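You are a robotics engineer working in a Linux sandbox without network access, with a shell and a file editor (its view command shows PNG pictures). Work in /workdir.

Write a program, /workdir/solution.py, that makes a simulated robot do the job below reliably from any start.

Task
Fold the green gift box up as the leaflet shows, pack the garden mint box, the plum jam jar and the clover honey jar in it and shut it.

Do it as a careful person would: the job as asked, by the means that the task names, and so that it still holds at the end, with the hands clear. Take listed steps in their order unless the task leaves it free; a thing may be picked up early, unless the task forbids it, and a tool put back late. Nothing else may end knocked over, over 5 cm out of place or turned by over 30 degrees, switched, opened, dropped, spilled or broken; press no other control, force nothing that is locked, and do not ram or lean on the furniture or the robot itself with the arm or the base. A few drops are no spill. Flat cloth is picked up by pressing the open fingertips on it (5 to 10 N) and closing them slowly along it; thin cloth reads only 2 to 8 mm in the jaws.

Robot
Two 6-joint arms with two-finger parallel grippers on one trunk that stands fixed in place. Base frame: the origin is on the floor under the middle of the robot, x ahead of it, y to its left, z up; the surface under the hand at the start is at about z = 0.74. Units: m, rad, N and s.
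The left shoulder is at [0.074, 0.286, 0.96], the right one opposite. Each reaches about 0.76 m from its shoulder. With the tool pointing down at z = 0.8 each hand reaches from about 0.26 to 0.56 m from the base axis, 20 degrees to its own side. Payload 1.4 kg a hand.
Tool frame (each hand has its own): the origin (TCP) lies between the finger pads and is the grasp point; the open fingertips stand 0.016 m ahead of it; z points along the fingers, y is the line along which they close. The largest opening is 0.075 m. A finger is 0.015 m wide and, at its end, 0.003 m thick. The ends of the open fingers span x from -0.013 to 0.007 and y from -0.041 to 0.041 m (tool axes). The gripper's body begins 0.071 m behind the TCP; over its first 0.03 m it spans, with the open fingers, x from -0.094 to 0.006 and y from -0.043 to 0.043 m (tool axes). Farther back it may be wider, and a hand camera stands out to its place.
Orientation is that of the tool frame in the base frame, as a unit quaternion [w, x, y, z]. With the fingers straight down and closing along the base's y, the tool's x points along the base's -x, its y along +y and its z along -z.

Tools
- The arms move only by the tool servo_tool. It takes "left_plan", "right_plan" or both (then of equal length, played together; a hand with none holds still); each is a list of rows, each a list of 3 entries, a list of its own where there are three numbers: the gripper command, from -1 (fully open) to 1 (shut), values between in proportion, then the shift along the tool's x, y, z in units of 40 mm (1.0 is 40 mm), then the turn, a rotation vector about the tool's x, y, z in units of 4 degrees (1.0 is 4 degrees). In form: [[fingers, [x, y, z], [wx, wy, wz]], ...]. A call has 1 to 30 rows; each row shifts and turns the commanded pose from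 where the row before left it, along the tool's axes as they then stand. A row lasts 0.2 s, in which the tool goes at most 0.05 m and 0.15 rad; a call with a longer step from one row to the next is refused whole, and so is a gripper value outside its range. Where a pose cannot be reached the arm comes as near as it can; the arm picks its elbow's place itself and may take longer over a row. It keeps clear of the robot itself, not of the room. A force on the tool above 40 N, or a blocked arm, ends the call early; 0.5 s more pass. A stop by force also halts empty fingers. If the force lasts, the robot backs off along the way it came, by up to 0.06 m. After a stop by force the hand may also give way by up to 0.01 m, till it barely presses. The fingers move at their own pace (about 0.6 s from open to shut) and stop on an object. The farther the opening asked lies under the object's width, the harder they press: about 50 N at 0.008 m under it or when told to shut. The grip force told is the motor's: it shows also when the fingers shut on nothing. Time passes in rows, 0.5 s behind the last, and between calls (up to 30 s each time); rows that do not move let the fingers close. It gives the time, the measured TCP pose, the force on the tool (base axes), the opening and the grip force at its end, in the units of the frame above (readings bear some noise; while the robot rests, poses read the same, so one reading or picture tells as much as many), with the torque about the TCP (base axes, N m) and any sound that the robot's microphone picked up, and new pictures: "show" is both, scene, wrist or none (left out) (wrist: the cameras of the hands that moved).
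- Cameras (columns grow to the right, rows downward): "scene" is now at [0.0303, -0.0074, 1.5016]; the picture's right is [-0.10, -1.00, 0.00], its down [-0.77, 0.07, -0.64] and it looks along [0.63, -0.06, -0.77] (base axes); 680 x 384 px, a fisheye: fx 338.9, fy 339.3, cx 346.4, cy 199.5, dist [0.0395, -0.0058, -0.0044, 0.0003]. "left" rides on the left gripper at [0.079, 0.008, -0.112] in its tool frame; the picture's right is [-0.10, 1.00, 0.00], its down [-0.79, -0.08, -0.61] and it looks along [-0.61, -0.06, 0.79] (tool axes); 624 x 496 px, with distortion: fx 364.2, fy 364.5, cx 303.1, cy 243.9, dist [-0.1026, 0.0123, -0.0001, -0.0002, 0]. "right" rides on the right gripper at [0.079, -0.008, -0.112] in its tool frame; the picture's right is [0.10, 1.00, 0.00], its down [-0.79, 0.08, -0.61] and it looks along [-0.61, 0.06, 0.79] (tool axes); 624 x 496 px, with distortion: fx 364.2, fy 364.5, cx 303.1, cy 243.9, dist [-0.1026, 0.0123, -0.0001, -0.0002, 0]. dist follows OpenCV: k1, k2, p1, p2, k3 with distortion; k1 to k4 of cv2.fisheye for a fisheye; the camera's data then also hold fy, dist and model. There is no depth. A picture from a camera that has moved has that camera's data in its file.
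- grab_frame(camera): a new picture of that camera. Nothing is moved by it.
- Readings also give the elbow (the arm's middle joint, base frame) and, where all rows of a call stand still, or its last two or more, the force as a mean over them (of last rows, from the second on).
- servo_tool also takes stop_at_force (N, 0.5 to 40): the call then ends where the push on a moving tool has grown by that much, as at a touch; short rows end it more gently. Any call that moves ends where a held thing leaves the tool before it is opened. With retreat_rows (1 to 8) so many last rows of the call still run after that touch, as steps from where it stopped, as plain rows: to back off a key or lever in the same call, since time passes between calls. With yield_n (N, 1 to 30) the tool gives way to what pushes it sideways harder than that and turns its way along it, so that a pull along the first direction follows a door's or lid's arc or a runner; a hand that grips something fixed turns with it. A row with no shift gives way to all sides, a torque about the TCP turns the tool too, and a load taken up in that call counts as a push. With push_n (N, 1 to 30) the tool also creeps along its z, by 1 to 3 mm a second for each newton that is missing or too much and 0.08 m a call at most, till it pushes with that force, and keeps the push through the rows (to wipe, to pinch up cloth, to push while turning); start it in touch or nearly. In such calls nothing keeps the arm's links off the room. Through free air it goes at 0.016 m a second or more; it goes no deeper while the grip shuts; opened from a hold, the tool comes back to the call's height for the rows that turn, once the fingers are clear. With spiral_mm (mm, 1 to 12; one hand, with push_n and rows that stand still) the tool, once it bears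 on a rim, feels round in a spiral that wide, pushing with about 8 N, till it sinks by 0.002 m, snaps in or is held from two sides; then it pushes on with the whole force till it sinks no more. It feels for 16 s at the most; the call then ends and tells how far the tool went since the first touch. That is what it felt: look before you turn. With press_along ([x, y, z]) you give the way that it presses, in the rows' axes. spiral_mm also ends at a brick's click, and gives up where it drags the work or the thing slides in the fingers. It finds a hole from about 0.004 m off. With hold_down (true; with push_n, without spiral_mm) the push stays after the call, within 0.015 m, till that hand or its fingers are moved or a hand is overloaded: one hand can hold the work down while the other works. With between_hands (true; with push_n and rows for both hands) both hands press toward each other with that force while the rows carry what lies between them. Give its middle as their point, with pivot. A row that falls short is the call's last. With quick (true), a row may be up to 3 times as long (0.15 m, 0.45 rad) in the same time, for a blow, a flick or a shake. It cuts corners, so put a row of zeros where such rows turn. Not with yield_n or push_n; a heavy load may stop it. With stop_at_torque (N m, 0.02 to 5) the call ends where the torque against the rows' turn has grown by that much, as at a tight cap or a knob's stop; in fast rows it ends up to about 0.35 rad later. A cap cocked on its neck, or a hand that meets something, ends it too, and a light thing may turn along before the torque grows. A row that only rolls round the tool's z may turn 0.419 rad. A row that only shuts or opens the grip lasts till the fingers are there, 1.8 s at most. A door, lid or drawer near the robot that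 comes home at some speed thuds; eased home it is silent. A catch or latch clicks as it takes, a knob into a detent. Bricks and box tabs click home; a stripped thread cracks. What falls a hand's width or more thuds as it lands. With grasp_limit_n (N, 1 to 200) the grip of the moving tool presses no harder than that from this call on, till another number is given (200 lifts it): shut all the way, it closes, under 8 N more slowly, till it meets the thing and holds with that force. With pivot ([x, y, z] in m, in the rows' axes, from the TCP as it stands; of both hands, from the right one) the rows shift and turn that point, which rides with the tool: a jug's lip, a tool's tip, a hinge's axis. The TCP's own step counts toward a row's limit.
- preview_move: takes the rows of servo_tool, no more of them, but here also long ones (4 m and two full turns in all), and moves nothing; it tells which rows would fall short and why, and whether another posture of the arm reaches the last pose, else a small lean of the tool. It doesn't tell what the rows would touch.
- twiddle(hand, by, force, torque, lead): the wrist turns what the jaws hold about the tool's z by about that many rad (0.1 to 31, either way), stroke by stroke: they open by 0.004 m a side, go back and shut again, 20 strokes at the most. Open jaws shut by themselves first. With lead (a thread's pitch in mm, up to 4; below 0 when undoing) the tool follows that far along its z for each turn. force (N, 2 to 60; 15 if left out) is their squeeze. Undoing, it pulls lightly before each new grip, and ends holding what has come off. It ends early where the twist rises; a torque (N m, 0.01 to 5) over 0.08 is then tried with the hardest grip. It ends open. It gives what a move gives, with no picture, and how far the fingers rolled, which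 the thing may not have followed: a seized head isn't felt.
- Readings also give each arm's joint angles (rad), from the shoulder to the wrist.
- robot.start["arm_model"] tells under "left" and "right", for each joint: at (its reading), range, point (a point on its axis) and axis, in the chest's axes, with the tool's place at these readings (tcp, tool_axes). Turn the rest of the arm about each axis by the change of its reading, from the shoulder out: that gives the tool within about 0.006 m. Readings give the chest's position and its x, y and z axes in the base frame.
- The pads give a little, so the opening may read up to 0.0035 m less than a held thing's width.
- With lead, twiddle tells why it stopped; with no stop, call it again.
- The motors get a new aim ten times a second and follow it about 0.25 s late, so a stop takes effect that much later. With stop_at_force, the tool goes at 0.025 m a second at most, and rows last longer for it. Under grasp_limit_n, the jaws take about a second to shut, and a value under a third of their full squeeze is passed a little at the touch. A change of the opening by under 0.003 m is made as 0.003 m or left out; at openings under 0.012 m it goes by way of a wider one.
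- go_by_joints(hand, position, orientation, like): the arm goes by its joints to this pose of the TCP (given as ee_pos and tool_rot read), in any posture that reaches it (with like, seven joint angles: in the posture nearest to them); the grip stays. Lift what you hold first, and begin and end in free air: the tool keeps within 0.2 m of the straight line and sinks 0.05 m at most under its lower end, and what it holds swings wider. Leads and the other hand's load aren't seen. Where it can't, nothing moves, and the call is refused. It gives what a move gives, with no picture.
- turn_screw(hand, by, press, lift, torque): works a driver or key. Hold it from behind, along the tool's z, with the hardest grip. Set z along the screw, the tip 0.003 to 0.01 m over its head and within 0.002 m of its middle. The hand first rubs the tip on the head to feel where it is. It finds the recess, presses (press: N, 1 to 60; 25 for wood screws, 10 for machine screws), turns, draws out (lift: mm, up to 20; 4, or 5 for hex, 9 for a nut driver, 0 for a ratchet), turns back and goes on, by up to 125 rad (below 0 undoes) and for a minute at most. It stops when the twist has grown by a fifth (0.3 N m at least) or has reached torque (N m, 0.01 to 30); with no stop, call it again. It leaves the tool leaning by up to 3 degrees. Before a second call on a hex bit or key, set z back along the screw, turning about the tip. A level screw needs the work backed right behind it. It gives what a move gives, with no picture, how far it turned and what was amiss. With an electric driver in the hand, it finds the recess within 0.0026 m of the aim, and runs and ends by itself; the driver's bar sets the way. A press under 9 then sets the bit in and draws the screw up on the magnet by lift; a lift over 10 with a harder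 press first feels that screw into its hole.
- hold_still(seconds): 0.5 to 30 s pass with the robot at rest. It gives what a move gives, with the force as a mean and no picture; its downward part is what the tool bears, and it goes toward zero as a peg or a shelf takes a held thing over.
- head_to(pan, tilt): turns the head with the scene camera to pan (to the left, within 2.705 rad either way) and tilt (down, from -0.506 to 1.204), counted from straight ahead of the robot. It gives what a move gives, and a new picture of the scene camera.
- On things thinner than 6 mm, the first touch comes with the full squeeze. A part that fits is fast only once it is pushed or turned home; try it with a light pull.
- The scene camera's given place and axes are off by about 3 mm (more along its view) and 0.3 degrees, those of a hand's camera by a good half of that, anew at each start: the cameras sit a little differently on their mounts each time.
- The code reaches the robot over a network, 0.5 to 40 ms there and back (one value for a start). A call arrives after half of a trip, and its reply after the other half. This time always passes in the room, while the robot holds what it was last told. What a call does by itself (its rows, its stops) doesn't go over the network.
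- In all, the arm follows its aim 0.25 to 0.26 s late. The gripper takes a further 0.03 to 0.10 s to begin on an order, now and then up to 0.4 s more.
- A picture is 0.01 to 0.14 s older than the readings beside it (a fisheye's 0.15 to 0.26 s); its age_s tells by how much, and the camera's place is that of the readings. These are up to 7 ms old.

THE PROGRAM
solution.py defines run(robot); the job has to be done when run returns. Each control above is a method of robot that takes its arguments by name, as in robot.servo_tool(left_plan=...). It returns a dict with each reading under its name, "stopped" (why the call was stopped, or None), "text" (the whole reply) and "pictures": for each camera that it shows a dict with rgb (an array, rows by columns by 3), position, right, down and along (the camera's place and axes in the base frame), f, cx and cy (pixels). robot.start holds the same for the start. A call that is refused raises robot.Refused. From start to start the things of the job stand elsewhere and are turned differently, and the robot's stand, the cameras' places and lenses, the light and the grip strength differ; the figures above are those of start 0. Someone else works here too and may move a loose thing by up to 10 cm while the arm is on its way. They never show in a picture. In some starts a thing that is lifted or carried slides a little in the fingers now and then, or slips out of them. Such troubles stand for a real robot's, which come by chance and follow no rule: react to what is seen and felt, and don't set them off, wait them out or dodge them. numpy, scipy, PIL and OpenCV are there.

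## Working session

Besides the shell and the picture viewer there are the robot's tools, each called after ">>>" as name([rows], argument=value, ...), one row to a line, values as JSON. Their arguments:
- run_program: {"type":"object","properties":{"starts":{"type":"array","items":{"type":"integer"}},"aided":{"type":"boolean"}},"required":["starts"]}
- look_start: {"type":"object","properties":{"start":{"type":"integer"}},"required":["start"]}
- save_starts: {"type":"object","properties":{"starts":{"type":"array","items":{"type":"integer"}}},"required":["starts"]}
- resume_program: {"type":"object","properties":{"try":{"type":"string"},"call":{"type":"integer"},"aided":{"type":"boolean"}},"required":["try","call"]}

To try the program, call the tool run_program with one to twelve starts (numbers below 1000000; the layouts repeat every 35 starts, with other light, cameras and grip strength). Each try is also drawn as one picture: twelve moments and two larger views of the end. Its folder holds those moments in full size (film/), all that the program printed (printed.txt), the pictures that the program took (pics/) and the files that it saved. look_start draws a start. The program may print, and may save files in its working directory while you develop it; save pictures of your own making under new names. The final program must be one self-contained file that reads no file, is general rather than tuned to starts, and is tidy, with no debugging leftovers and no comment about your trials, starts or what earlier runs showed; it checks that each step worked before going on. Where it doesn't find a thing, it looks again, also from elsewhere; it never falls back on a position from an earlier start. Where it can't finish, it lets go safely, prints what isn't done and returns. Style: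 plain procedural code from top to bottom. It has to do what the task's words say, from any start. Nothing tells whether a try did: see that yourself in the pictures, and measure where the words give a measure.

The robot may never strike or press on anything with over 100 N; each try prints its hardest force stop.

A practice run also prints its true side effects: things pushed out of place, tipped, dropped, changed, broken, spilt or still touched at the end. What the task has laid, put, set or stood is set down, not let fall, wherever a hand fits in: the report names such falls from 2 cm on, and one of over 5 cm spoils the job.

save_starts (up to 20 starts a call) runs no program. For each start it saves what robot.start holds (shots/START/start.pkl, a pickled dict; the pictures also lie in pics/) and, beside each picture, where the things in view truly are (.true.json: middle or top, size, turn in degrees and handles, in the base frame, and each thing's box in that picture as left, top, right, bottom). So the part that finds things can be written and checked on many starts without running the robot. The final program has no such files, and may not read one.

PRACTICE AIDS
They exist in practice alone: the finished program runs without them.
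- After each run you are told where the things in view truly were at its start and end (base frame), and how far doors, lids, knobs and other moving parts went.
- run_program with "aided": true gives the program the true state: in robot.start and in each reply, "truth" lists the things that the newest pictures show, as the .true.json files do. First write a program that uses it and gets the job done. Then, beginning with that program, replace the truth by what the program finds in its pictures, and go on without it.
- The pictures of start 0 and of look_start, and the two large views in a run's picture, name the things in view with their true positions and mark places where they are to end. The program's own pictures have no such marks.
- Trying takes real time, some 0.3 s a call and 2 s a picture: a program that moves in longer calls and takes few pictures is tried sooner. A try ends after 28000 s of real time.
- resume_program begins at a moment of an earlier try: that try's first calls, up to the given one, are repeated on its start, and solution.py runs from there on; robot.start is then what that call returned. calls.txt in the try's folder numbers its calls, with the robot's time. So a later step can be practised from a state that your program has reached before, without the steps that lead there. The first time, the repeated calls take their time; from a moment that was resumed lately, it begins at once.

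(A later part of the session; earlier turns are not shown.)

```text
truly, at the start (base frame, m): green gift box middle [0.406, 0.081, 0.741], turned -40.0 degrees; garden mint box middle [0.464, -0.195, 0.758], turned -68.0 degrees; green gift box inside top [0.409, 0.084, 0.743], turned -40.0 degrees; plum jam jar middle [0.31, -0.257, 0.764], turned -68.0 degrees; clover honey jar middle [0.387, -0.226, 0.764], turned -68.0 degrees; preserves tray middle [0.389, -0.225, 0.745], turned -68.0 degrees; green gift box left front ear middle [0.256, 0.091, 0.741], turned to -0.0 degrees (shut 90.0, open 0.0); green gift box front wall middle [0.348, 0.012, 0.741], turned to 0.0 degrees (shut 90.0, open 0.0); green gift box left outer wall middle [0.307, 0.165, 0.741], turned to -0.0 degrees (shut 90.0, open 0.0); green gift box left wall top middle [0.28, 0.187, 0.741], turned to -0.0 degrees (shut 90.0, open 0.0); green gift box left inner wall middle [0.254, 0.209, 0.741], turned to 0.0 degrees (shut 90.0, open 0.0); green gift box left back ear middle [0.371, 0.227, 0.741], turned to 0.0 degrees (shut 90.0, open 0.0); green gift box right front ear middle [0.442, -0.065, 0.741], turned to -0.0 degrees (shut 90.0, open 0.0); green gift box back wall middle [0.465, 0.15, 0.741], turned to -0.0 degrees (shut 90.0, open 0.0); green gift box right outer wall middle [0.506, -0.003, 0.741], turned to -0.0 degrees (shut 90.0, open 0.0); green gift box right wall top middle [0.533, -0.025, 0.741], turned to 0.0 degrees (shut 90.0, open 0.0)
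truly, at the end (base frame, m): green gift box middle [0.411, 0.168, 0.741], turned -89.0 degrees; garden mint box middle [0.413, 0.127, 0.756], turned 1.0 degrees; clover honey jar middle [0.4, 0.206, 0.762], turned -73.0 degrees; green gift box left wall top middle [0.41, 0.263, 0.805], turned to 88.1 degrees (shut 90.0, open 0.0); green gift box left outer wall middle [0.41, 0.266, 0.773], turned to 89.6 degrees (shut 90.0, open 0.0); green gift box left lid wing middle [0.41, 0.253, 0.779], turned to 95.4 degrees (shut 90.0, open 0.0); preserves tray middle [0.383, -0.221, 0.745], turned -69.0 degrees; green gift box lid middle [0.411, 0.168, 0.802], turned to 91.1 degrees (shut 90.0, open 0.0); green gift box front wall middle [0.351, 0.167, 0.773], turned to 89.2 degrees (shut 90.0, open 0.0); green gift box tuck flap middle [0.355, 0.167, 0.772], turned to 88.5 degrees (shut 90.0, open 0.0); green gift box right wall top middle [0.412, 0.073, 0.805], turned to 85.6 degrees (shut 90.0, open 0.0); green gift box right inner wall middle [0.412, 0.076, 0.774], turned to 93.8 degrees (shut 90.0, open 0.0)
truly, parts that move: green gift box left front ear turns from 90 (shut) to 0 (open) degrees: -0 at the start, -27.9 to 155 on the way, 89.5 at the end; green gift box front wall turns from 90 (shut) to 0 (open) degrees: 0 at the start, 0 to 146.9 on the way, 89.2 at the end; green gift box left outer wall turns from 90 (shut) to 0 (open) degrees: -0 at the start, -0 to 90.5 on the way, 89.6 at the end; green gift box left wall top turns from 90 (shut) to 0 (open) degrees: -0 at the start, -1.5 to 90.2 on the way, 88.1 at the end; green gift box left inner wall turns from 90 (shut) to 0 (open) degrees: 0 at the start, 0 to 138.7 on the way, 91.2 at the end; green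 gift box left back ear turns from 90 (shut) to 0 (open) degrees: 0 at the start, 0 to 148.7 on the way, 89.5 at the end; green gift box right front ear turns from 90 (shut) to 0 (open) degrees: -0 at the start, -27.9 to 156.2 on the way, 89.5 at the end; green gift box back wall turns from 90 (shut) to 0 (open) degrees: -0 at the start, -0.1 to 91.2 on the way, 91.2 at the end
The box is folded, packed and shut.

start 161: the program ran to its end; ended at 1278 s after 1044 calls; force stops 0; side effects: none; picture: runs/112_start161/film.png
truly, at the start (base frame, m): green gift box middle [0.422, 0.102, 0.741], turned -49.0 degrees; garden mint box middle [0.563, -0.229, 0.758], turned -56.0 degrees; green gift box inside top [0.425, 0.105, 0.743], turned -49.0 degrees; plum jam jar middle [0.425, -0.321, 0.764], turned -56.0 degrees; clover honey jar middle [0.494, -0.275, 0.764], turned -56.0 degrees; green gift box left front ear middle [0.275, 0.134, 0.741], turned to -0.0 degrees (shut 90.0, open 0.0); green gift box front wall middle [0.354, 0.042, 0.741], turned to 0.0 degrees (shut 90.0, open 0.0); green gift box left outer wall middle [0.336, 0.2, 0.741], turned to -0.0 degrees (shut 90.0, open 0.0); green gift box left wall top middle [0.312, 0.226, 0.741], turned to 0.0 degrees (shut 90.0, open 0.0); preserves tray middle [0.496, -0.274, 0.745], turned -56.0 degrees; green gift box left inner wall middle [0.29, 0.251, 0.741], turned to 0.0 degrees (shut 90.0, open 0.0); green gift box left back ear middle [0.408, 0.252, 0.741], turned to 0.0 degrees (shut 90.0, open 0.0); green gift box back wall middle [0.49, 0.162, 0.741], turned to -0.0 degrees (shut 90.0, open 0.0); green gift box right front ear middle [0.435, -0.048, 0.741], turned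 to -0.0 degrees (shut 90.0, open 0.0); green gift box right outer wall middle [0.508, 0.005, 0.741], turned to -0.0 degrees (shut 90.0, open 0.0); green gift box right wall top middle [0.531, -0.021, 0.741], turned to 0.0 degrees (shut 90.0, open 0.0)
truly, at the end (base frame, m): green gift box middle [0.42, 0.177, 0.741], turned -85.0 degrees; garden mint box middle [0.422, 0.137, 0.756], turned 5.0 degrees; clover honey jar middle [0.405, 0.216, 0.762], turned -55.0 degrees; green gift box left wall top middle [0.411, 0.272, 0.805], turned to 87.5 degrees (shut 90.0, open 0.0); green gift box left outer wall middle [0.41, 0.275, 0.773], turned to 89.6 degrees (shut 90.0, open 0.0); green gift box left lid wing middle [0.412, 0.26, 0.779], turned to 99.5 degrees (shut 90.0, open 0.0); green gift box lid middle [0.42, 0.177, 0.802], turned to 91.2 degrees (shut 90.0, open 0.0); preserves tray middle [0.496, -0.274, 0.745], turned -56.0 degrees; green gift box front wall middle [0.36, 0.171, 0.773], turned to 89.2 degrees (shut 90.0, open 0.0); green gift box tuck flap middle [0.363, 0.172, 0.772], turned to 88.4 degrees (shut 90.0, open 0.0); green gift box right wall top middle [0.428, 0.082, 0.805], turned to 87.7 degrees (shut 90.0, open 0.0); green gift box right inner wall middle [0.428, 0.086, 0.774], turned to 91.7 degrees (shut 90.0, open 0.0); green gift box right front ear middle [0.395, 0.079, 0.772], turned to 89.5 degrees (shut 90.0, open 0.0)
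truly, parts that move: green gift box left front ear turns from 90 (shut) to 0 (open) degrees: -0 at the start, -69.5 to 155.4 on the way, 89.5 at the end; green gift box front wall turns from 90 (shut) to 0 (open) degrees: 0 at the start, 0 to 158.4 on the way, 89.2 at the end; green gift box left outer wall turns from 90 (shut) to 0 (open) degrees: -0 at the start, -0 to 90.5 on the way, 89.6 at the end; green gift box left wall top turns from 90 (shut) to 0 (open) degrees: 0 at the start, -1.4 to 89.7 on the way, 87.5 at the end; green gift box left inner wall turns from 90 (shut) to 0 (open) degrees: 0 at the start, 0 to 137.9 on the way, 91.8 at the end; green gift box left back ear turns from 90 (shut) to 0 (open) degrees: 0 at the start, 0 to 148.4 on the way, 89.5 at the end; green gift box back wall turns from 90 (shut) to 0 (open) degrees: -0 at the start, -0.2 to 91.2 on the way, 91.1 at the end; green gift box right front ear turns from 90 (shut) to 0 (open) degrees: -0 at the start, -69.5 to 156.8 on the way, 89.5 at the end
The box is folded, packed and shut.

start 163: the program ran to its end; ended at 1342 s after 1115 calls; force stops 0; side effects: none; picture: runs/112_start163/film.png
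truly, at the start (base frame, m): green gift box middle [0.443, 0.162, 0.741], turned -110.0 degrees; garden mint box middle [0.382, -0.175, 0.758], turned 71.0 degrees; green gift box inside top [0.447, 0.161, 0.743], turned -110.0 degrees; plum jam jar middle [0.539, -0.228, 0.764], turned 71.0 degrees; clover honey jar middle [0.461, -0.201, 0.764], turned 71.0 degrees; green gift box front wall middle [0.358, 0.193, 0.741], turned to 0.0 degrees (shut 90.0, open 0.0); green gift box right front ear middle [0.318, 0.079, 0.741], turned to -0.0 degrees (shut 90.0, open 0.0); green gift box right outer wall middle [0.398, 0.04, 0.741], turned to -0.0 degrees (shut 90.0, open 0.0); green gift box right wall top middle [0.386, 0.007, 0.741], turned to 0.0 degrees (shut 90.0, open 0.0); green gift box left front ear middle [0.401, 0.307, 0.741], turned to -0.0 degrees (shut 90.0, open 0.0); green gift box right inner wall middle [0.374, -0.025, 0.741], turned to 0.0 degrees (shut 90.0, open 0.0); green gift box right back ear middle [0.485, 0.018, 0.741], turned to 0.0 degrees (shut 90.0, open 0.0); green gift box back wall middle [0.528, 0.131, 0.741], turned to -0.0 degrees (shut 90.0, open 0.0); green gift box left outer wall middle [0.488, 0.284, 0.741], turned to -0.0 degrees (shut 90.0, open 0.0); green gift box left wall top middle [0.5, 0.317, 0.741], turned to 0.0 degrees (shut 90.0, open 0.0); green gift box left back ear middle [0.569, 0.245, 0.741], turned to 0.0 degrees (shut 90.0, open 0.0)
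truly, at the end (base frame, m): green gift box middle [0.408, 0.165, 0.741], turned -90.0 degrees; garden mint box middle [0.412, 0.123, 0.756], turned 2.0 degrees; clover honey jar middle [0.393, 0.201, 0.762], turned 64.0 degrees; green gift box left wall top middle [0.407, 0.26, 0.805], turned to 87.4 degrees (shut 90.0, open 0.0); green gift box left outer wall middle [0.407, 0.264, 0.773], turned to 89.6 degrees (shut 90.0, open 0.0); green gift box left lid wing middle [0.407, 0.253, 0.779], turned to 89.1 degrees (shut 90.0, open 0.0); green gift box lid middle [0.408, 0.165, 0.802], turned to 91.1 degrees (shut 90.0, open 0.0); green gift box front wall middle [0.348, 0.165, 0.773], turned to 89.2 degrees (shut 90.0, open 0.0); green gift box tuck flap middle [0.351, 0.165, 0.772], turned to 88.5 degrees (shut 90.0, open 0.0); preserves tray middle [0.458, -0.196, 0.745], turned 72.0 degrees; green gift box right wall top middle [0.408, 0.07, 0.805], turned to 87.3 degrees (shut 90.0, open 0.0); green gift box right inner wall middle [0.408, 0.074, 0.774], turned to 92.1 degrees (shut 90.0, open 0.0)
truly, parts that move: green gift box front wall turns from 90 (shut) to 0 (open) degrees: 0 at the start, 0 to 146.9 on the way, 89.2 at the end; green gift box right front ear turns from 90 (shut) to 0 (open) degrees: -0 at the start, -27.9 to 155.6 on the way, 89.5 at the end; green gift box right outer wall turns from 90 (shut) to 0 (open) degrees: -0 at the start, -0 to 90.4 on the way, 89.6 at the end; green gift box right wall top turns from 90 (shut) to 0 (open) degrees: 0 at the start, -0.8 to 90.1 on the way, 87.3 at the end; green gift box left front ear turns from 90 (shut) to 0 (open) degrees: -0 at the start, -27.9 to 154.6 on the way, 89.5 at the end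; green gift box right inner wall turns from 90 (shut) to 0 (open) degrees: 0 at the start, -0.1 to 140.6 on the way, 92.1 at the end; green gift box right back ear turns from 90 (shut) to 0 (open) degrees: 0 at the start, 0 to 149.3 on the way, 89.5 at the end; green gift box back wall turns from 90 (shut) to 0 (open) degrees: -0 at the start, -0.1 to 91.2 on the way, 91.2 at the end
Trying again, as the box is not seen as expected
The box is folded, packed and shut.

start 164: the program ran to its end; ended at 1250 s after 1007 calls; force stops 0; side effects: none; picture: runs/112_start164/film.png
truly, at the start (base frame, m): green gift box middle [0.354, 0.13, 0.741], turned -102.0 degrees; garden mint box middle [0.553, -0.182, 0.758], turned -82.0 degrees; green gift box inside top [0.358, 0.129, 0.743], turned -102.0 degrees; plum jam jar middle [0.389, -0.204, 0.764], turned -82.0 degrees; clover honey jar middle [0.471, -0.193, 0.764], turned -82.0 degrees; green gift box right outer wall middle [0.326, 0.003, 0.741], turned to -0.0 degrees (shut 90.0, open 0.0); green gift box front wall middle [0.265, 0.149, 0.741], turned to 0.0 degrees (shut 90.0, open 0.0); green gift box right front ear middle [0.241, 0.03, 0.741], turned to -0.0 degrees (shut 90.0, open 0.0); preserves tray middle [0.473, -0.193, 0.745], turned -82.0 degrees; green gift box right wall top middle [0.319, -0.031, 0.741], turned to 0.0 degrees (shut 90.0, open 0.0); green gift box right inner wall middle [0.311, -0.065, 0.741], turned to 0.0 degrees (shut 90.0, open 0.0); green gift box back wall middle [0.442, 0.111, 0.741], turned to -0.0 degrees (shut 90.0, open 0.0); green gift box right back ear middle [0.415, -0.008, 0.741], turned to 0.0 degrees (shut 90.0, open 0.0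); green gift box left outer wall middle [0.381, 0.257, 0.741], turned to -0.0 degrees (shut 90.0, open 0.0); green gift box left front ear middle [0.292, 0.267, 0.741], turned to -0.0 degrees (shut 90.0, open 0.0); green gift box left back ear middle [0.466, 0.229, 0.741], turned to 0.0 degrees (shut 90.0, open 0.0)
truly, at the end (base frame, m): green gift box middle [0.413, 0.174, 0.741], turned -89.0 degrees; garden mint box middle [0.424, 0.132, 0.756], turned -179.0 degrees; clover honey jar middle [0.393, 0.213, 0.762], turned -93.0 degrees; green gift box left wall top middle [0.411, 0.269, 0.805], turned to 86.7 degrees (shut 90.0, open 0.0); green gift box left outer wall middle [0.411, 0.273, 0.773], turned to 89.6 degrees (shut 90.0, open 0.0); green gift box left lid wing middle [0.412, 0.262, 0.779], turned to 89.1 degrees (shut 90.0, open 0.0); green gift box left inner wall middle [0.411, 0.266, 0.774], turned to 92.6 degrees (shut 90.0, open 0.0); green gift box lid middle [0.413, 0.174, 0.802], turned to 91.2 degrees (shut 90.0, open 0.0); green gift box front wall middle [0.353, 0.173, 0.773], turned to 89.2 degrees (shut 90.0, open 0.0); green gift box tuck flap middle [0.356, 0.173, 0.772], turned to 88.4 degrees (shut 90.0, open 0.0); preserves tray middle [0.474, -0.199, 0.745], turned -82.0 degrees; green gift box right wall top middle [0.414, 0.079, 0.805], turned to 87.4 degrees (shut 90.0, open 0.0); green gift box right inner wall middle [0.414, 0.083, 0.774], turned to 91.9 degrees (shut 90.0, open 0.0); green gift box right outer wall middle [0.414, 0.076, 0.773], turned to 89.6 degrees (shut 90.0, open 0.0)
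truly, parts that move: green gift box right outer wall turns from 90 (shut) to 0 (open) degrees: -0 at the start, -0.1 to 90.6 on the way, 89.6 at the end; green gift box front wall turns from 90 (shut) to 0 (open) degrees: 0 at the start, 0 to 147.4 on the way, 89.2 at the end; green gift box right front ear turns from 90 (shut) to 0 (open) degrees: -0 at the start, -29.7 to 154 on the way, 89.5 at the end; green gift box right wall top turns from 90 (shut) to 0 (open) degrees: 0 at the start, -0.8 to 91.1 on the way, 87.4 at the end; green gift box right inner wall turns from 90 (shut) to 0 (open) degrees: 0 at the start, 0 to 139.4 on the way, 91.9 at the end; green gift box back wall turns from 90 (shut) to 0 (open) degrees: -0 at the start, -0.2 to 91.2 on the way, 91.1 at the end; green gift box right back ear turns from 90 (shut) to 0 (open) degrees: 0 at the start, 0 to 149.5 on the way, 89.5 at the end; green gift box left outer wall turns from 90 (shut) to 0 (open) degrees: -0 at the start, -0 to 90.5 on the way, 89.6 at the end
Trying again, as the tuck flap is not in the hand
The box is folded, packed and shut.

start 168: the program ran to its end; ended at 1266 s after 1040 calls; force stops 0; side effects: none; picture: runs/112_start168/film.png
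truly, at the start (base frame, m): green gift box middle [0.466, 0.299, 0.741], turned -109.0 degrees; garden mint box middle [0.408, -0.206, 0.758], turned 167.0 degrees; green gift box inside top [0.47, 0.298, 0.743], turned -109.0 degrees; plum jam jar middle [0.446, -0.044, 0.764], turned 167.0 degrees; clover honey jar middle [0.427, -0.125, 0.764], turned 167.0 degrees; green gift box right front ear middle [0.342, 0.214, 0.741], turned to -0.0 degrees (shut 90.0, open 0.0); green gift box front wall middle [0.381, 0.329, 0.741], turned to 0.0 degrees (shut 90.0, open 0.0); green gift box right outer wall middle [0.424, 0.176, 0.741], turned to -0.0 degrees (shut 90.0, open 0.0); green gift box right wall top middle [0.412, 0.143, 0.741], turned to 0.0 degrees (shut 90.0, open 0.0); green gift box right inner wall middle [0.401, 0.111, 0.741], turned to 0.0 degrees (shut 90.0, open 0.0); green gift box right back ear middle [0.511, 0.156, 0.741], turned to 0.0 degrees (shut 90.0, open 0.0); green gift box back wall middle [0.552, 0.27, 0.741], turned to -0.0 degrees (shut 90.0, open 0.0); green gift box left front ear middle [0.421, 0.443, 0.741], turned to -0.0 degrees (shut 90.0, open 0.0); green gift box left outer wall middle [0.508, 0.422, 0.741], turned to -0.0 degrees (shut 90.0, open 0.0); green gift box right lid wing middle [0.6, 0.136, 0.741], turned to 0.0 degrees (shut 90.0, open 0.0); green gift box left wall top middle [0.52, 0.455, 0.741], turned to 0.0 degrees (shut 90.0, open 0.0)
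truly, at the end (base frame, m): green gift box middle [0.406, 0.171, 0.741], turned -90.0 degrees; garden mint box middle [0.413, 0.13, 0.756], turned -178.0 degrees; clover honey jar middle [0.393, 0.21, 0.762], turned 162.0 degrees; green gift box left wall top middle [0.405, 0.266, 0.805], turned to 87.2 degrees (shut 90.0, open 0.0); green gift box left outer wall middle [0.405, 0.269, 0.773], turned to 89.6 degrees (shut 90.0, open 0.0); green gift box left inner wall middle [0.405, 0.262, 0.774], turned to 92.2 degrees (shut 90.0, open 0.0); green gift box left lid wing middle [0.406, 0.256, 0.779], turned to 94.5 degrees (shut 90.0, open 0.0); green gift box lid middle [0.406, 0.171, 0.802], turned to 91.1 degrees (shut 90.0, open 0.0); green gift box front wall middle [0.346, 0.17, 0.773], turned to 89.2 degrees (shut 90.0, open 0.0); green gift box tuck flap middle [0.35, 0.17, 0.772], turned to 88.5 degrees (shut 90.0, open 0.0); preserves tray middle [0.426, -0.125, 0.745], turned 168.0 degrees; green gift box right wall top middle [0.407, 0.076, 0.805], turned to 85.3 degrees (shut 90.0, open 0.0); green gift box right inner wall middle [0.407, 0.079, 0.774], turned to 94.0 degrees (shut 90.0, open 0.0); green gift box right outer wall middle [0.407, 0.072, 0.773], turned to 89.6 degrees (shut 90.0, open 0.0)
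truly, parts that move: green gift box right front ear turns from 90 (shut) to 0 (open) degrees: -0 at the start, -26.6 to 154.7 on the way, 89.5 at the end; green gift box front wall turns from 90 (shut) to 0 (open) degrees: 0 at the start, 0 to 146.1 on the way, 89.2 at the end; green gift box right outer wall turns from 90 (shut) to 0 (open) degrees: -0 at the start, -0.1 to 90.4 on the way, 89.6 at the end; green gift box right wall top turns from 90 (shut) to 0 (open) degrees: 0 at the start, -1.4 to 89.7 on the way, 85.3 at the end; green gift box right inner wall turns from 90 (shut) to 0 (open) degrees: 0 at the start, 0 to 139.7 on the way, 94 at the end; green gift box right back ear turns from 90 (shut) to 0 (open) degrees: 0 at the start, 0 to 149.7 on the way, 89.5 at the end; green gift box back wall turns from 90 (shut) to 0 (open) degrees: -0 at the start, -0.2 to 91.2 on the way, 91.2 at the end; green gift box left front ear turns from 90 (shut) to 0 (open) degrees: -0 at the start, -26.6 to 154.1 on the way, 89.5 at the end
The box is folded, packed and shut.

start 170: the program ran to its end; ended at 1248 s after 1006 calls; force stops 0; side effects: none; picture: runs/112_start170/film.png
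truly, at the start (base frame, m): green gift box middle [0.456, 0.274, 0.741], turned -108.0 degrees; garden mint box middle [0.626, -0.175, 0.758], turned -118.0 degrees; green gift box inside top [0.459, 0.273, 0.743], turned -108.0 degrees; plum jam jar middle [0.479, -0.097, 0.764], turned -118.0 degrees; clover honey jar middle [0.553, -0.136, 0.764], turned -118.0 degrees; green gift box front wall middle [0.37, 0.302, 0.741], turned to 0.0 degrees (shut 90.0, open 0.0); green gift box right front ear middle [0.333, 0.186, 0.741], turned to -0.0 degrees (shut 90.0, open 0.0); green gift box right outer wall middle [0.415, 0.15, 0.741], turned to -0.0 degrees (shut 90.0, open 0.0); green gift box right wall top middle [0.405, 0.117, 0.741], turned to 0.0 degrees (shut 90.0, open 0.0); green gift box right inner wall middle [0.394, 0.085, 0.741], turned to 0.0 degrees (shut 90.0, open 0.0); green gift box left front ear middle [0.408, 0.417, 0.741], turned to -0.0 degrees (shut 90.0, open 0.0); green gift box right back ear middle [0.503, 0.131, 0.741], turned to 0.0 degrees (shut 90.0, open 0.0); green gift box back wall middle [0.542, 0.246, 0.741], turned to -0.0 degrees (shut 90.0, open 0.0); green gift box left outer wall middle [0.496, 0.398, 0.741], turned to -0.0 degrees (shut 90.0, open 0.0); green gift box left wall top middle [0.507, 0.431, 0.741], turned to 0.0 degrees (shut 90.0, open 0.0); green gift box left back ear middle [0.578, 0.362, 0.741], turned to 0.0 degrees (shut 90.0, open 0.0)
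truly, at the end (base frame, m): green gift box middle [0.409, 0.169, 0.741], turned -87.0 degrees; garden mint box middle [0.421, 0.131, 0.756], turned -178.0 degrees; clover honey jar middle [0.391, 0.208, 0.762], turned -122.0 degrees; green gift box left wall top middle [0.405, 0.264, 0.805], turned to 86.1 degrees (shut 90.0, open 0.0); green gift box left outer wall middle [0.405, 0.267, 0.773], turned to 89.6 degrees (shut 90.0, open 0.0); green gift box left lid wing middle [0.406, 0.256, 0.779], turned to 89.1 degrees (shut 90.0, open 0.0); green gift box left inner wall middle [0.405, 0.26, 0.774], turned to 93.2 degrees (shut 90.0, open 0.0); green gift box lid middle [0.41, 0.169, 0.802], turned to 91.2 degrees (shut 90.0, open 0.0); green gift box front wall middle [0.35, 0.166, 0.773], turned to 89.3 degrees (shut 90.0, open 0.0); green gift box tuck flap middle [0.353, 0.166, 0.772], turned to 88.4 degrees (shut 90.0, open 0.0); green gift box right wall top middle [0.413, 0.074, 0.805], turned to 87.2 degrees (shut 90.0, open 0.0); green gift box right inner wall middle [0.413, 0.078, 0.774], turned to 92.1 degrees (shut 90.0, open 0.0); green gift box right outer wall middle [0.414, 0.07, 0.773], turned to 89.6 degrees (shut 90.0, open 0.0)
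truly, parts that move: green gift box front wall turns from 90 (shut) to 0 (open) degrees: 0 at the start, 0 to 147.4 on the way, 89.3 at the end; green gift box right front ear turns from 90 (shut) to 0 (open) degrees: -0 at the start, -29.4 to 155 on the way, 89.5 at the end; green gift box right outer wall turns from 90 (shut) to 0 (open) degrees: -0 at the start, -0.1 to 90.4 on the way, 89.6 at the end; green gift box right wall top turns from 90 (shut) to 0 (open) degrees: 0 at the start, -1.6 to 90.6 on the way, 87.2 at the end; green gift box right inner wall turns from 90 (shut) to 0 (open) degrees: 0 at the start, 0 to 140.6 on the way, 92.1 at the end; green gift box left front ear turns from 90 (shut) to 0 (open) degrees: -0 at the start, -29.4 to 155.5 on the way, 89.5 at the end; green gift box right back ear turns from 90 (shut) to 0 (open) degrees: 0 at the start, 0 to 149.7 on the way, 89.5 at the end; green gift box back wall turns from 90 (shut) to 0 (open) degrees: -0 at the start, -0.2 to 91.2 on the way, 91.1 at the end
The box is folded, packed and shut.
```

```bash
cd /workdir/dev; cat > ps <<'E'
#!/bin/bash
# ps RUN lo hi : list pictures ; ps RUN - n n n : sheet of these pictures
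if [ "$2" != "-" ]; then ls ../runs/$1/pics | grep png | sort -n | sed 's/_scene.png/s/;s/_right.png/r/;s/_left.png/l/' | awk -v a=$2 -v b=$3 '$1+0>=a && $1+0<=b' | tr '\n' ' '; echo; exit; fi
python3 - "$@" <<'P'
import sys,glob,cv2,numpy as np,os
ims=[]; W=int(os.environ.get('SZ',480)); n=int(os.environ.get('N',3))
for k in sys.argv[3:]:
    f=glob.glob('/workdir/runs/%s/pics/%03d_*.png'%(sys.argv[1],int(k)))[0]; im=cv2.imread(f)
    im=im[40:358,160:560] if 'scene' in f else im[::-1,::-1]
    im=cv2.resize(im,(W,int(W*.795)),interpolation=cv2.INTER_CUBIC); cv2.putText(im,f.split('/')[-1][:-4],(4,16),0,0.55,(0,255,255),1); ims.append(im)
while len(ims)%n and len(ims)>n: ims.append(ims[0]*0)
cv2.imwrite('/workdir/dev/t.jpg',np.vstack([np.hstack(ims[i:i+n]) for i in range(0,len(ims),n)]))
P
E
chmod +x ps; ./ps 112_start155 820 1000; grep -n -v -E 'preview_move|servo_tool$' ../runs/112_start155/calls.txt | awk -F: '$1>800' | cut -d: -f2 | awk '{printf "%s:%s ",$1,substr($4,1,4)}'; grep -l . ../runs/112_start155/*.txt
```

```text
820s 825s 833s 836s 838s 839s 842r 843s 850r 857s 866s 869s 871s 872s 874r 875s 879r 881s 884s 886s 887s 902s 903r 904s 907s 909s 910s 925s 926r 927s 930s 932s 933s 
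802:head 803:hold 804:grab 805:head 808:grab 809:grab 816:grab 823:grab 832:grab 835:head 836:hold 837:grab 838:head 840:grab 841:grab 845:grab 847:grab 850:head 851:hold 852:grab 853:head 868:grab 869:grab 870:grab 873:head 874:hold 875:grab 876:head 891:grab 892:grab 893:grab 896:head 897:hold 898:grab 899:head ../runs/112_start155/calls.txt
../runs/112_start155/printed.txt
```

```bash
cd /workdir/dev; SZ=440 ./ps 112_start155 - 850 857 866 874 879 881; sed -n 817,833p ../runs/112_start155/calls.txt | awk '{printf "%s:%s:%s ",$1,$2,substr($4,1,4)}'
```

```text
817:986.4:prev 818:988.1:serv 819:988.1:prev 820:991.5:serv 821:991.5:prev 822:992.8:serv 823:992.9:grab 824:995.4:serv 825:996.5:serv 826:997.5:serv 827:998.4:serv 828:1001.2:serv 829:1002.3:serv 830:1003.6:serv 831:1005.4:serv 832:1005.4:grab 833:1005.5:prev 
```

View /workdir/dev/t.jpg

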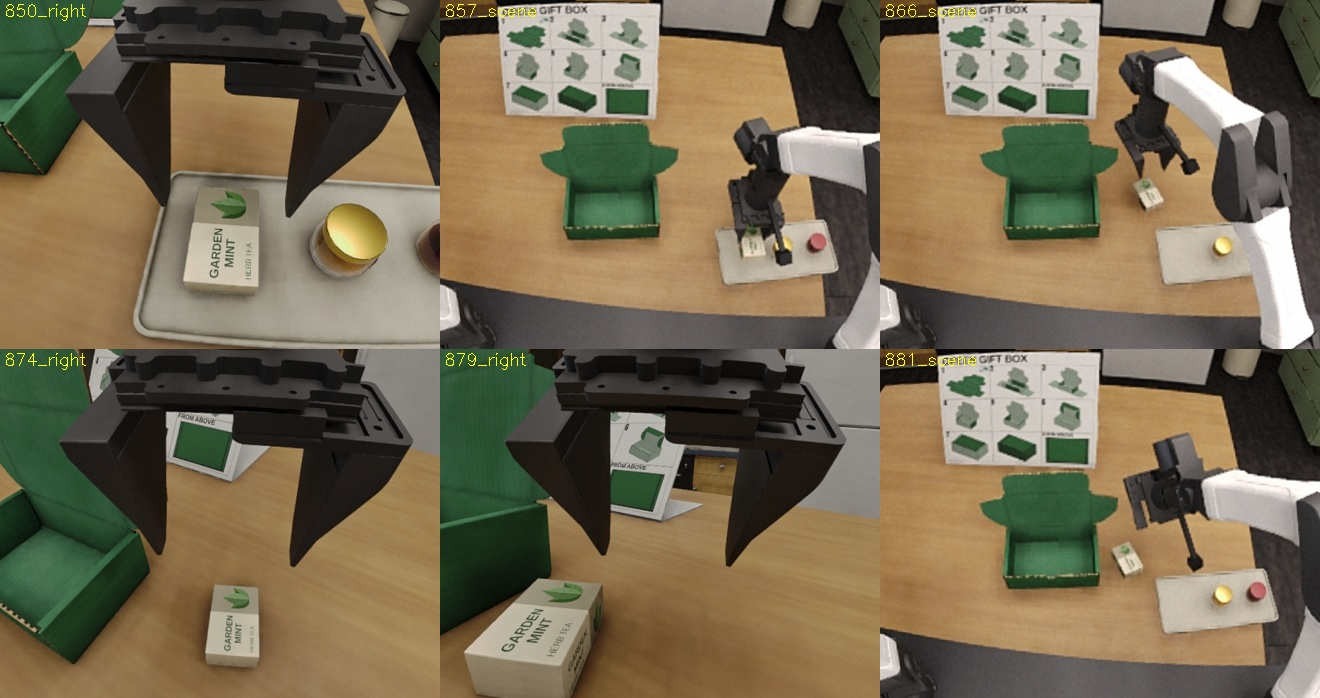

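```bash
cd /workdir/dev; cat > seq.py <<'E'
import sys,glob,re
for r in sys.argv[1:]:
    fs=sorted((int(f.split('/')[-1].split('_')[0]),f.split('_')[-1][0]) for f in glob.glob('/workdir/runs/%s/pics/*.png'%r))
    g=[]
    for n,c in fs:
        if c=='s' or not g: g.append([n,c])
        else: g[-1][1]+=c
    k=max(i for i,x in enumerate(g) if len(x[1])>8)
    print(r,' '.join((str(n) if len(c)>2 or i%6==0 else '')+c for i,(n,c) in enumerate(g[k+1:])))
E
python3 seq.py 112_start155 112_start163 112_start164 111_start127
```

```text
112_start155 241s sl sl sl sl sl 295sl sl sl sl sl sl 362sl sl sl sl sl sr 433sr sr sl sr sr sl 533s s s s sr sr 571s s sl s s sr 607sl s s s s sr 667sr s s s sl sr 728s s sl sl sl s 784s s s s s s 839sr sr s s s s 872sr sr s s s s 902sr s s s s sr 927s s s s
112_start163 273s sl sl sl sl sl 323sl sl sl sl sl sl 385sl sl sl sr sr sr 455sl sr 476slr sr sl sr 517sr sl s s sr sr 557s s sl s s sr 593sl s s s s sr 646sr s s s sl sr 708s s sl sl sl s 763s s s s s s 827s sr sr s s s 863s s s sr sr s 901s s s s s sr 915sr s s s sr s 972s sl sl sl s s 1012sr sr sr s 1059slr sr 1084sr sr sl sr sr s
112_start164 169s sl sl sl sl sl 222sl sl sl sl sl sl 282sl sl sl sr sr sr 358sl sr sr sl s s 422sr sr s s sl s 457s sr sl s s s 507s sr sr s s s 572sl sr s s sl sl 621sl s s s s s 688s s sr sr s s 721s s s s sr sr 750s s s s s s 776sr sr s s s sr 826s s sl sl sl s 864sr sr sr sr sr s 920slr sr 946slr sl s s 978sr sr sr sl sr s
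111_start127 208s sl sl sl sl sl 260sl sl sl sl sl sl 321sl sl sl sr sr sr 408sl sr sr sl s s 470sr sr s s sl s 502s sr sl s s s 550s sr sr s s s 617sl sr s s sl sl 662sl s s sl s s 719sl s s s s s 786s s s s sr sr 824s s s s sr sr 857s s s sr sr s 903s s s s s sr 917sr s s s s s 959s sr sr s s s 1015sr s s sl sl sl 1066s sr sr sr s 1114slr 1119sr sr sr sl sr sr 1210s
```

```bash
cd /workdir/dev; ./ps 112_start164 915 990; ./ps 112_start163 455 480; ./ps 112_start155 241 430; python3 seq.py 104_start111 | cut -c250-; SZ=400 N=4 ./ps 112_start164 - 920 $(./ps 112_start164 923 945 | tr -d 'srl') 946 948 978 979
```

```text
920s 921l 922r 925s 926r 946s 947l 948r 952s 953l 960s 967s 978s 979r 
455s 456l 462s 463r 476s 477l 478r 
241s 245s 246l 259s 260l 262s 263l 278s 279l 281s 282l 295s 296l 298s 299l 313s 314l 324s 325l 344s 345l 347s 348l 362s 363l 365s 366l 379s 380l 393s 394l 405s 406l 411s 412r 
6s sr s s sl sl 876sl s sr sr sr sr 924sr s 944slr sr 970slr sl 990s s sr sr sr sl 1068sr s
```

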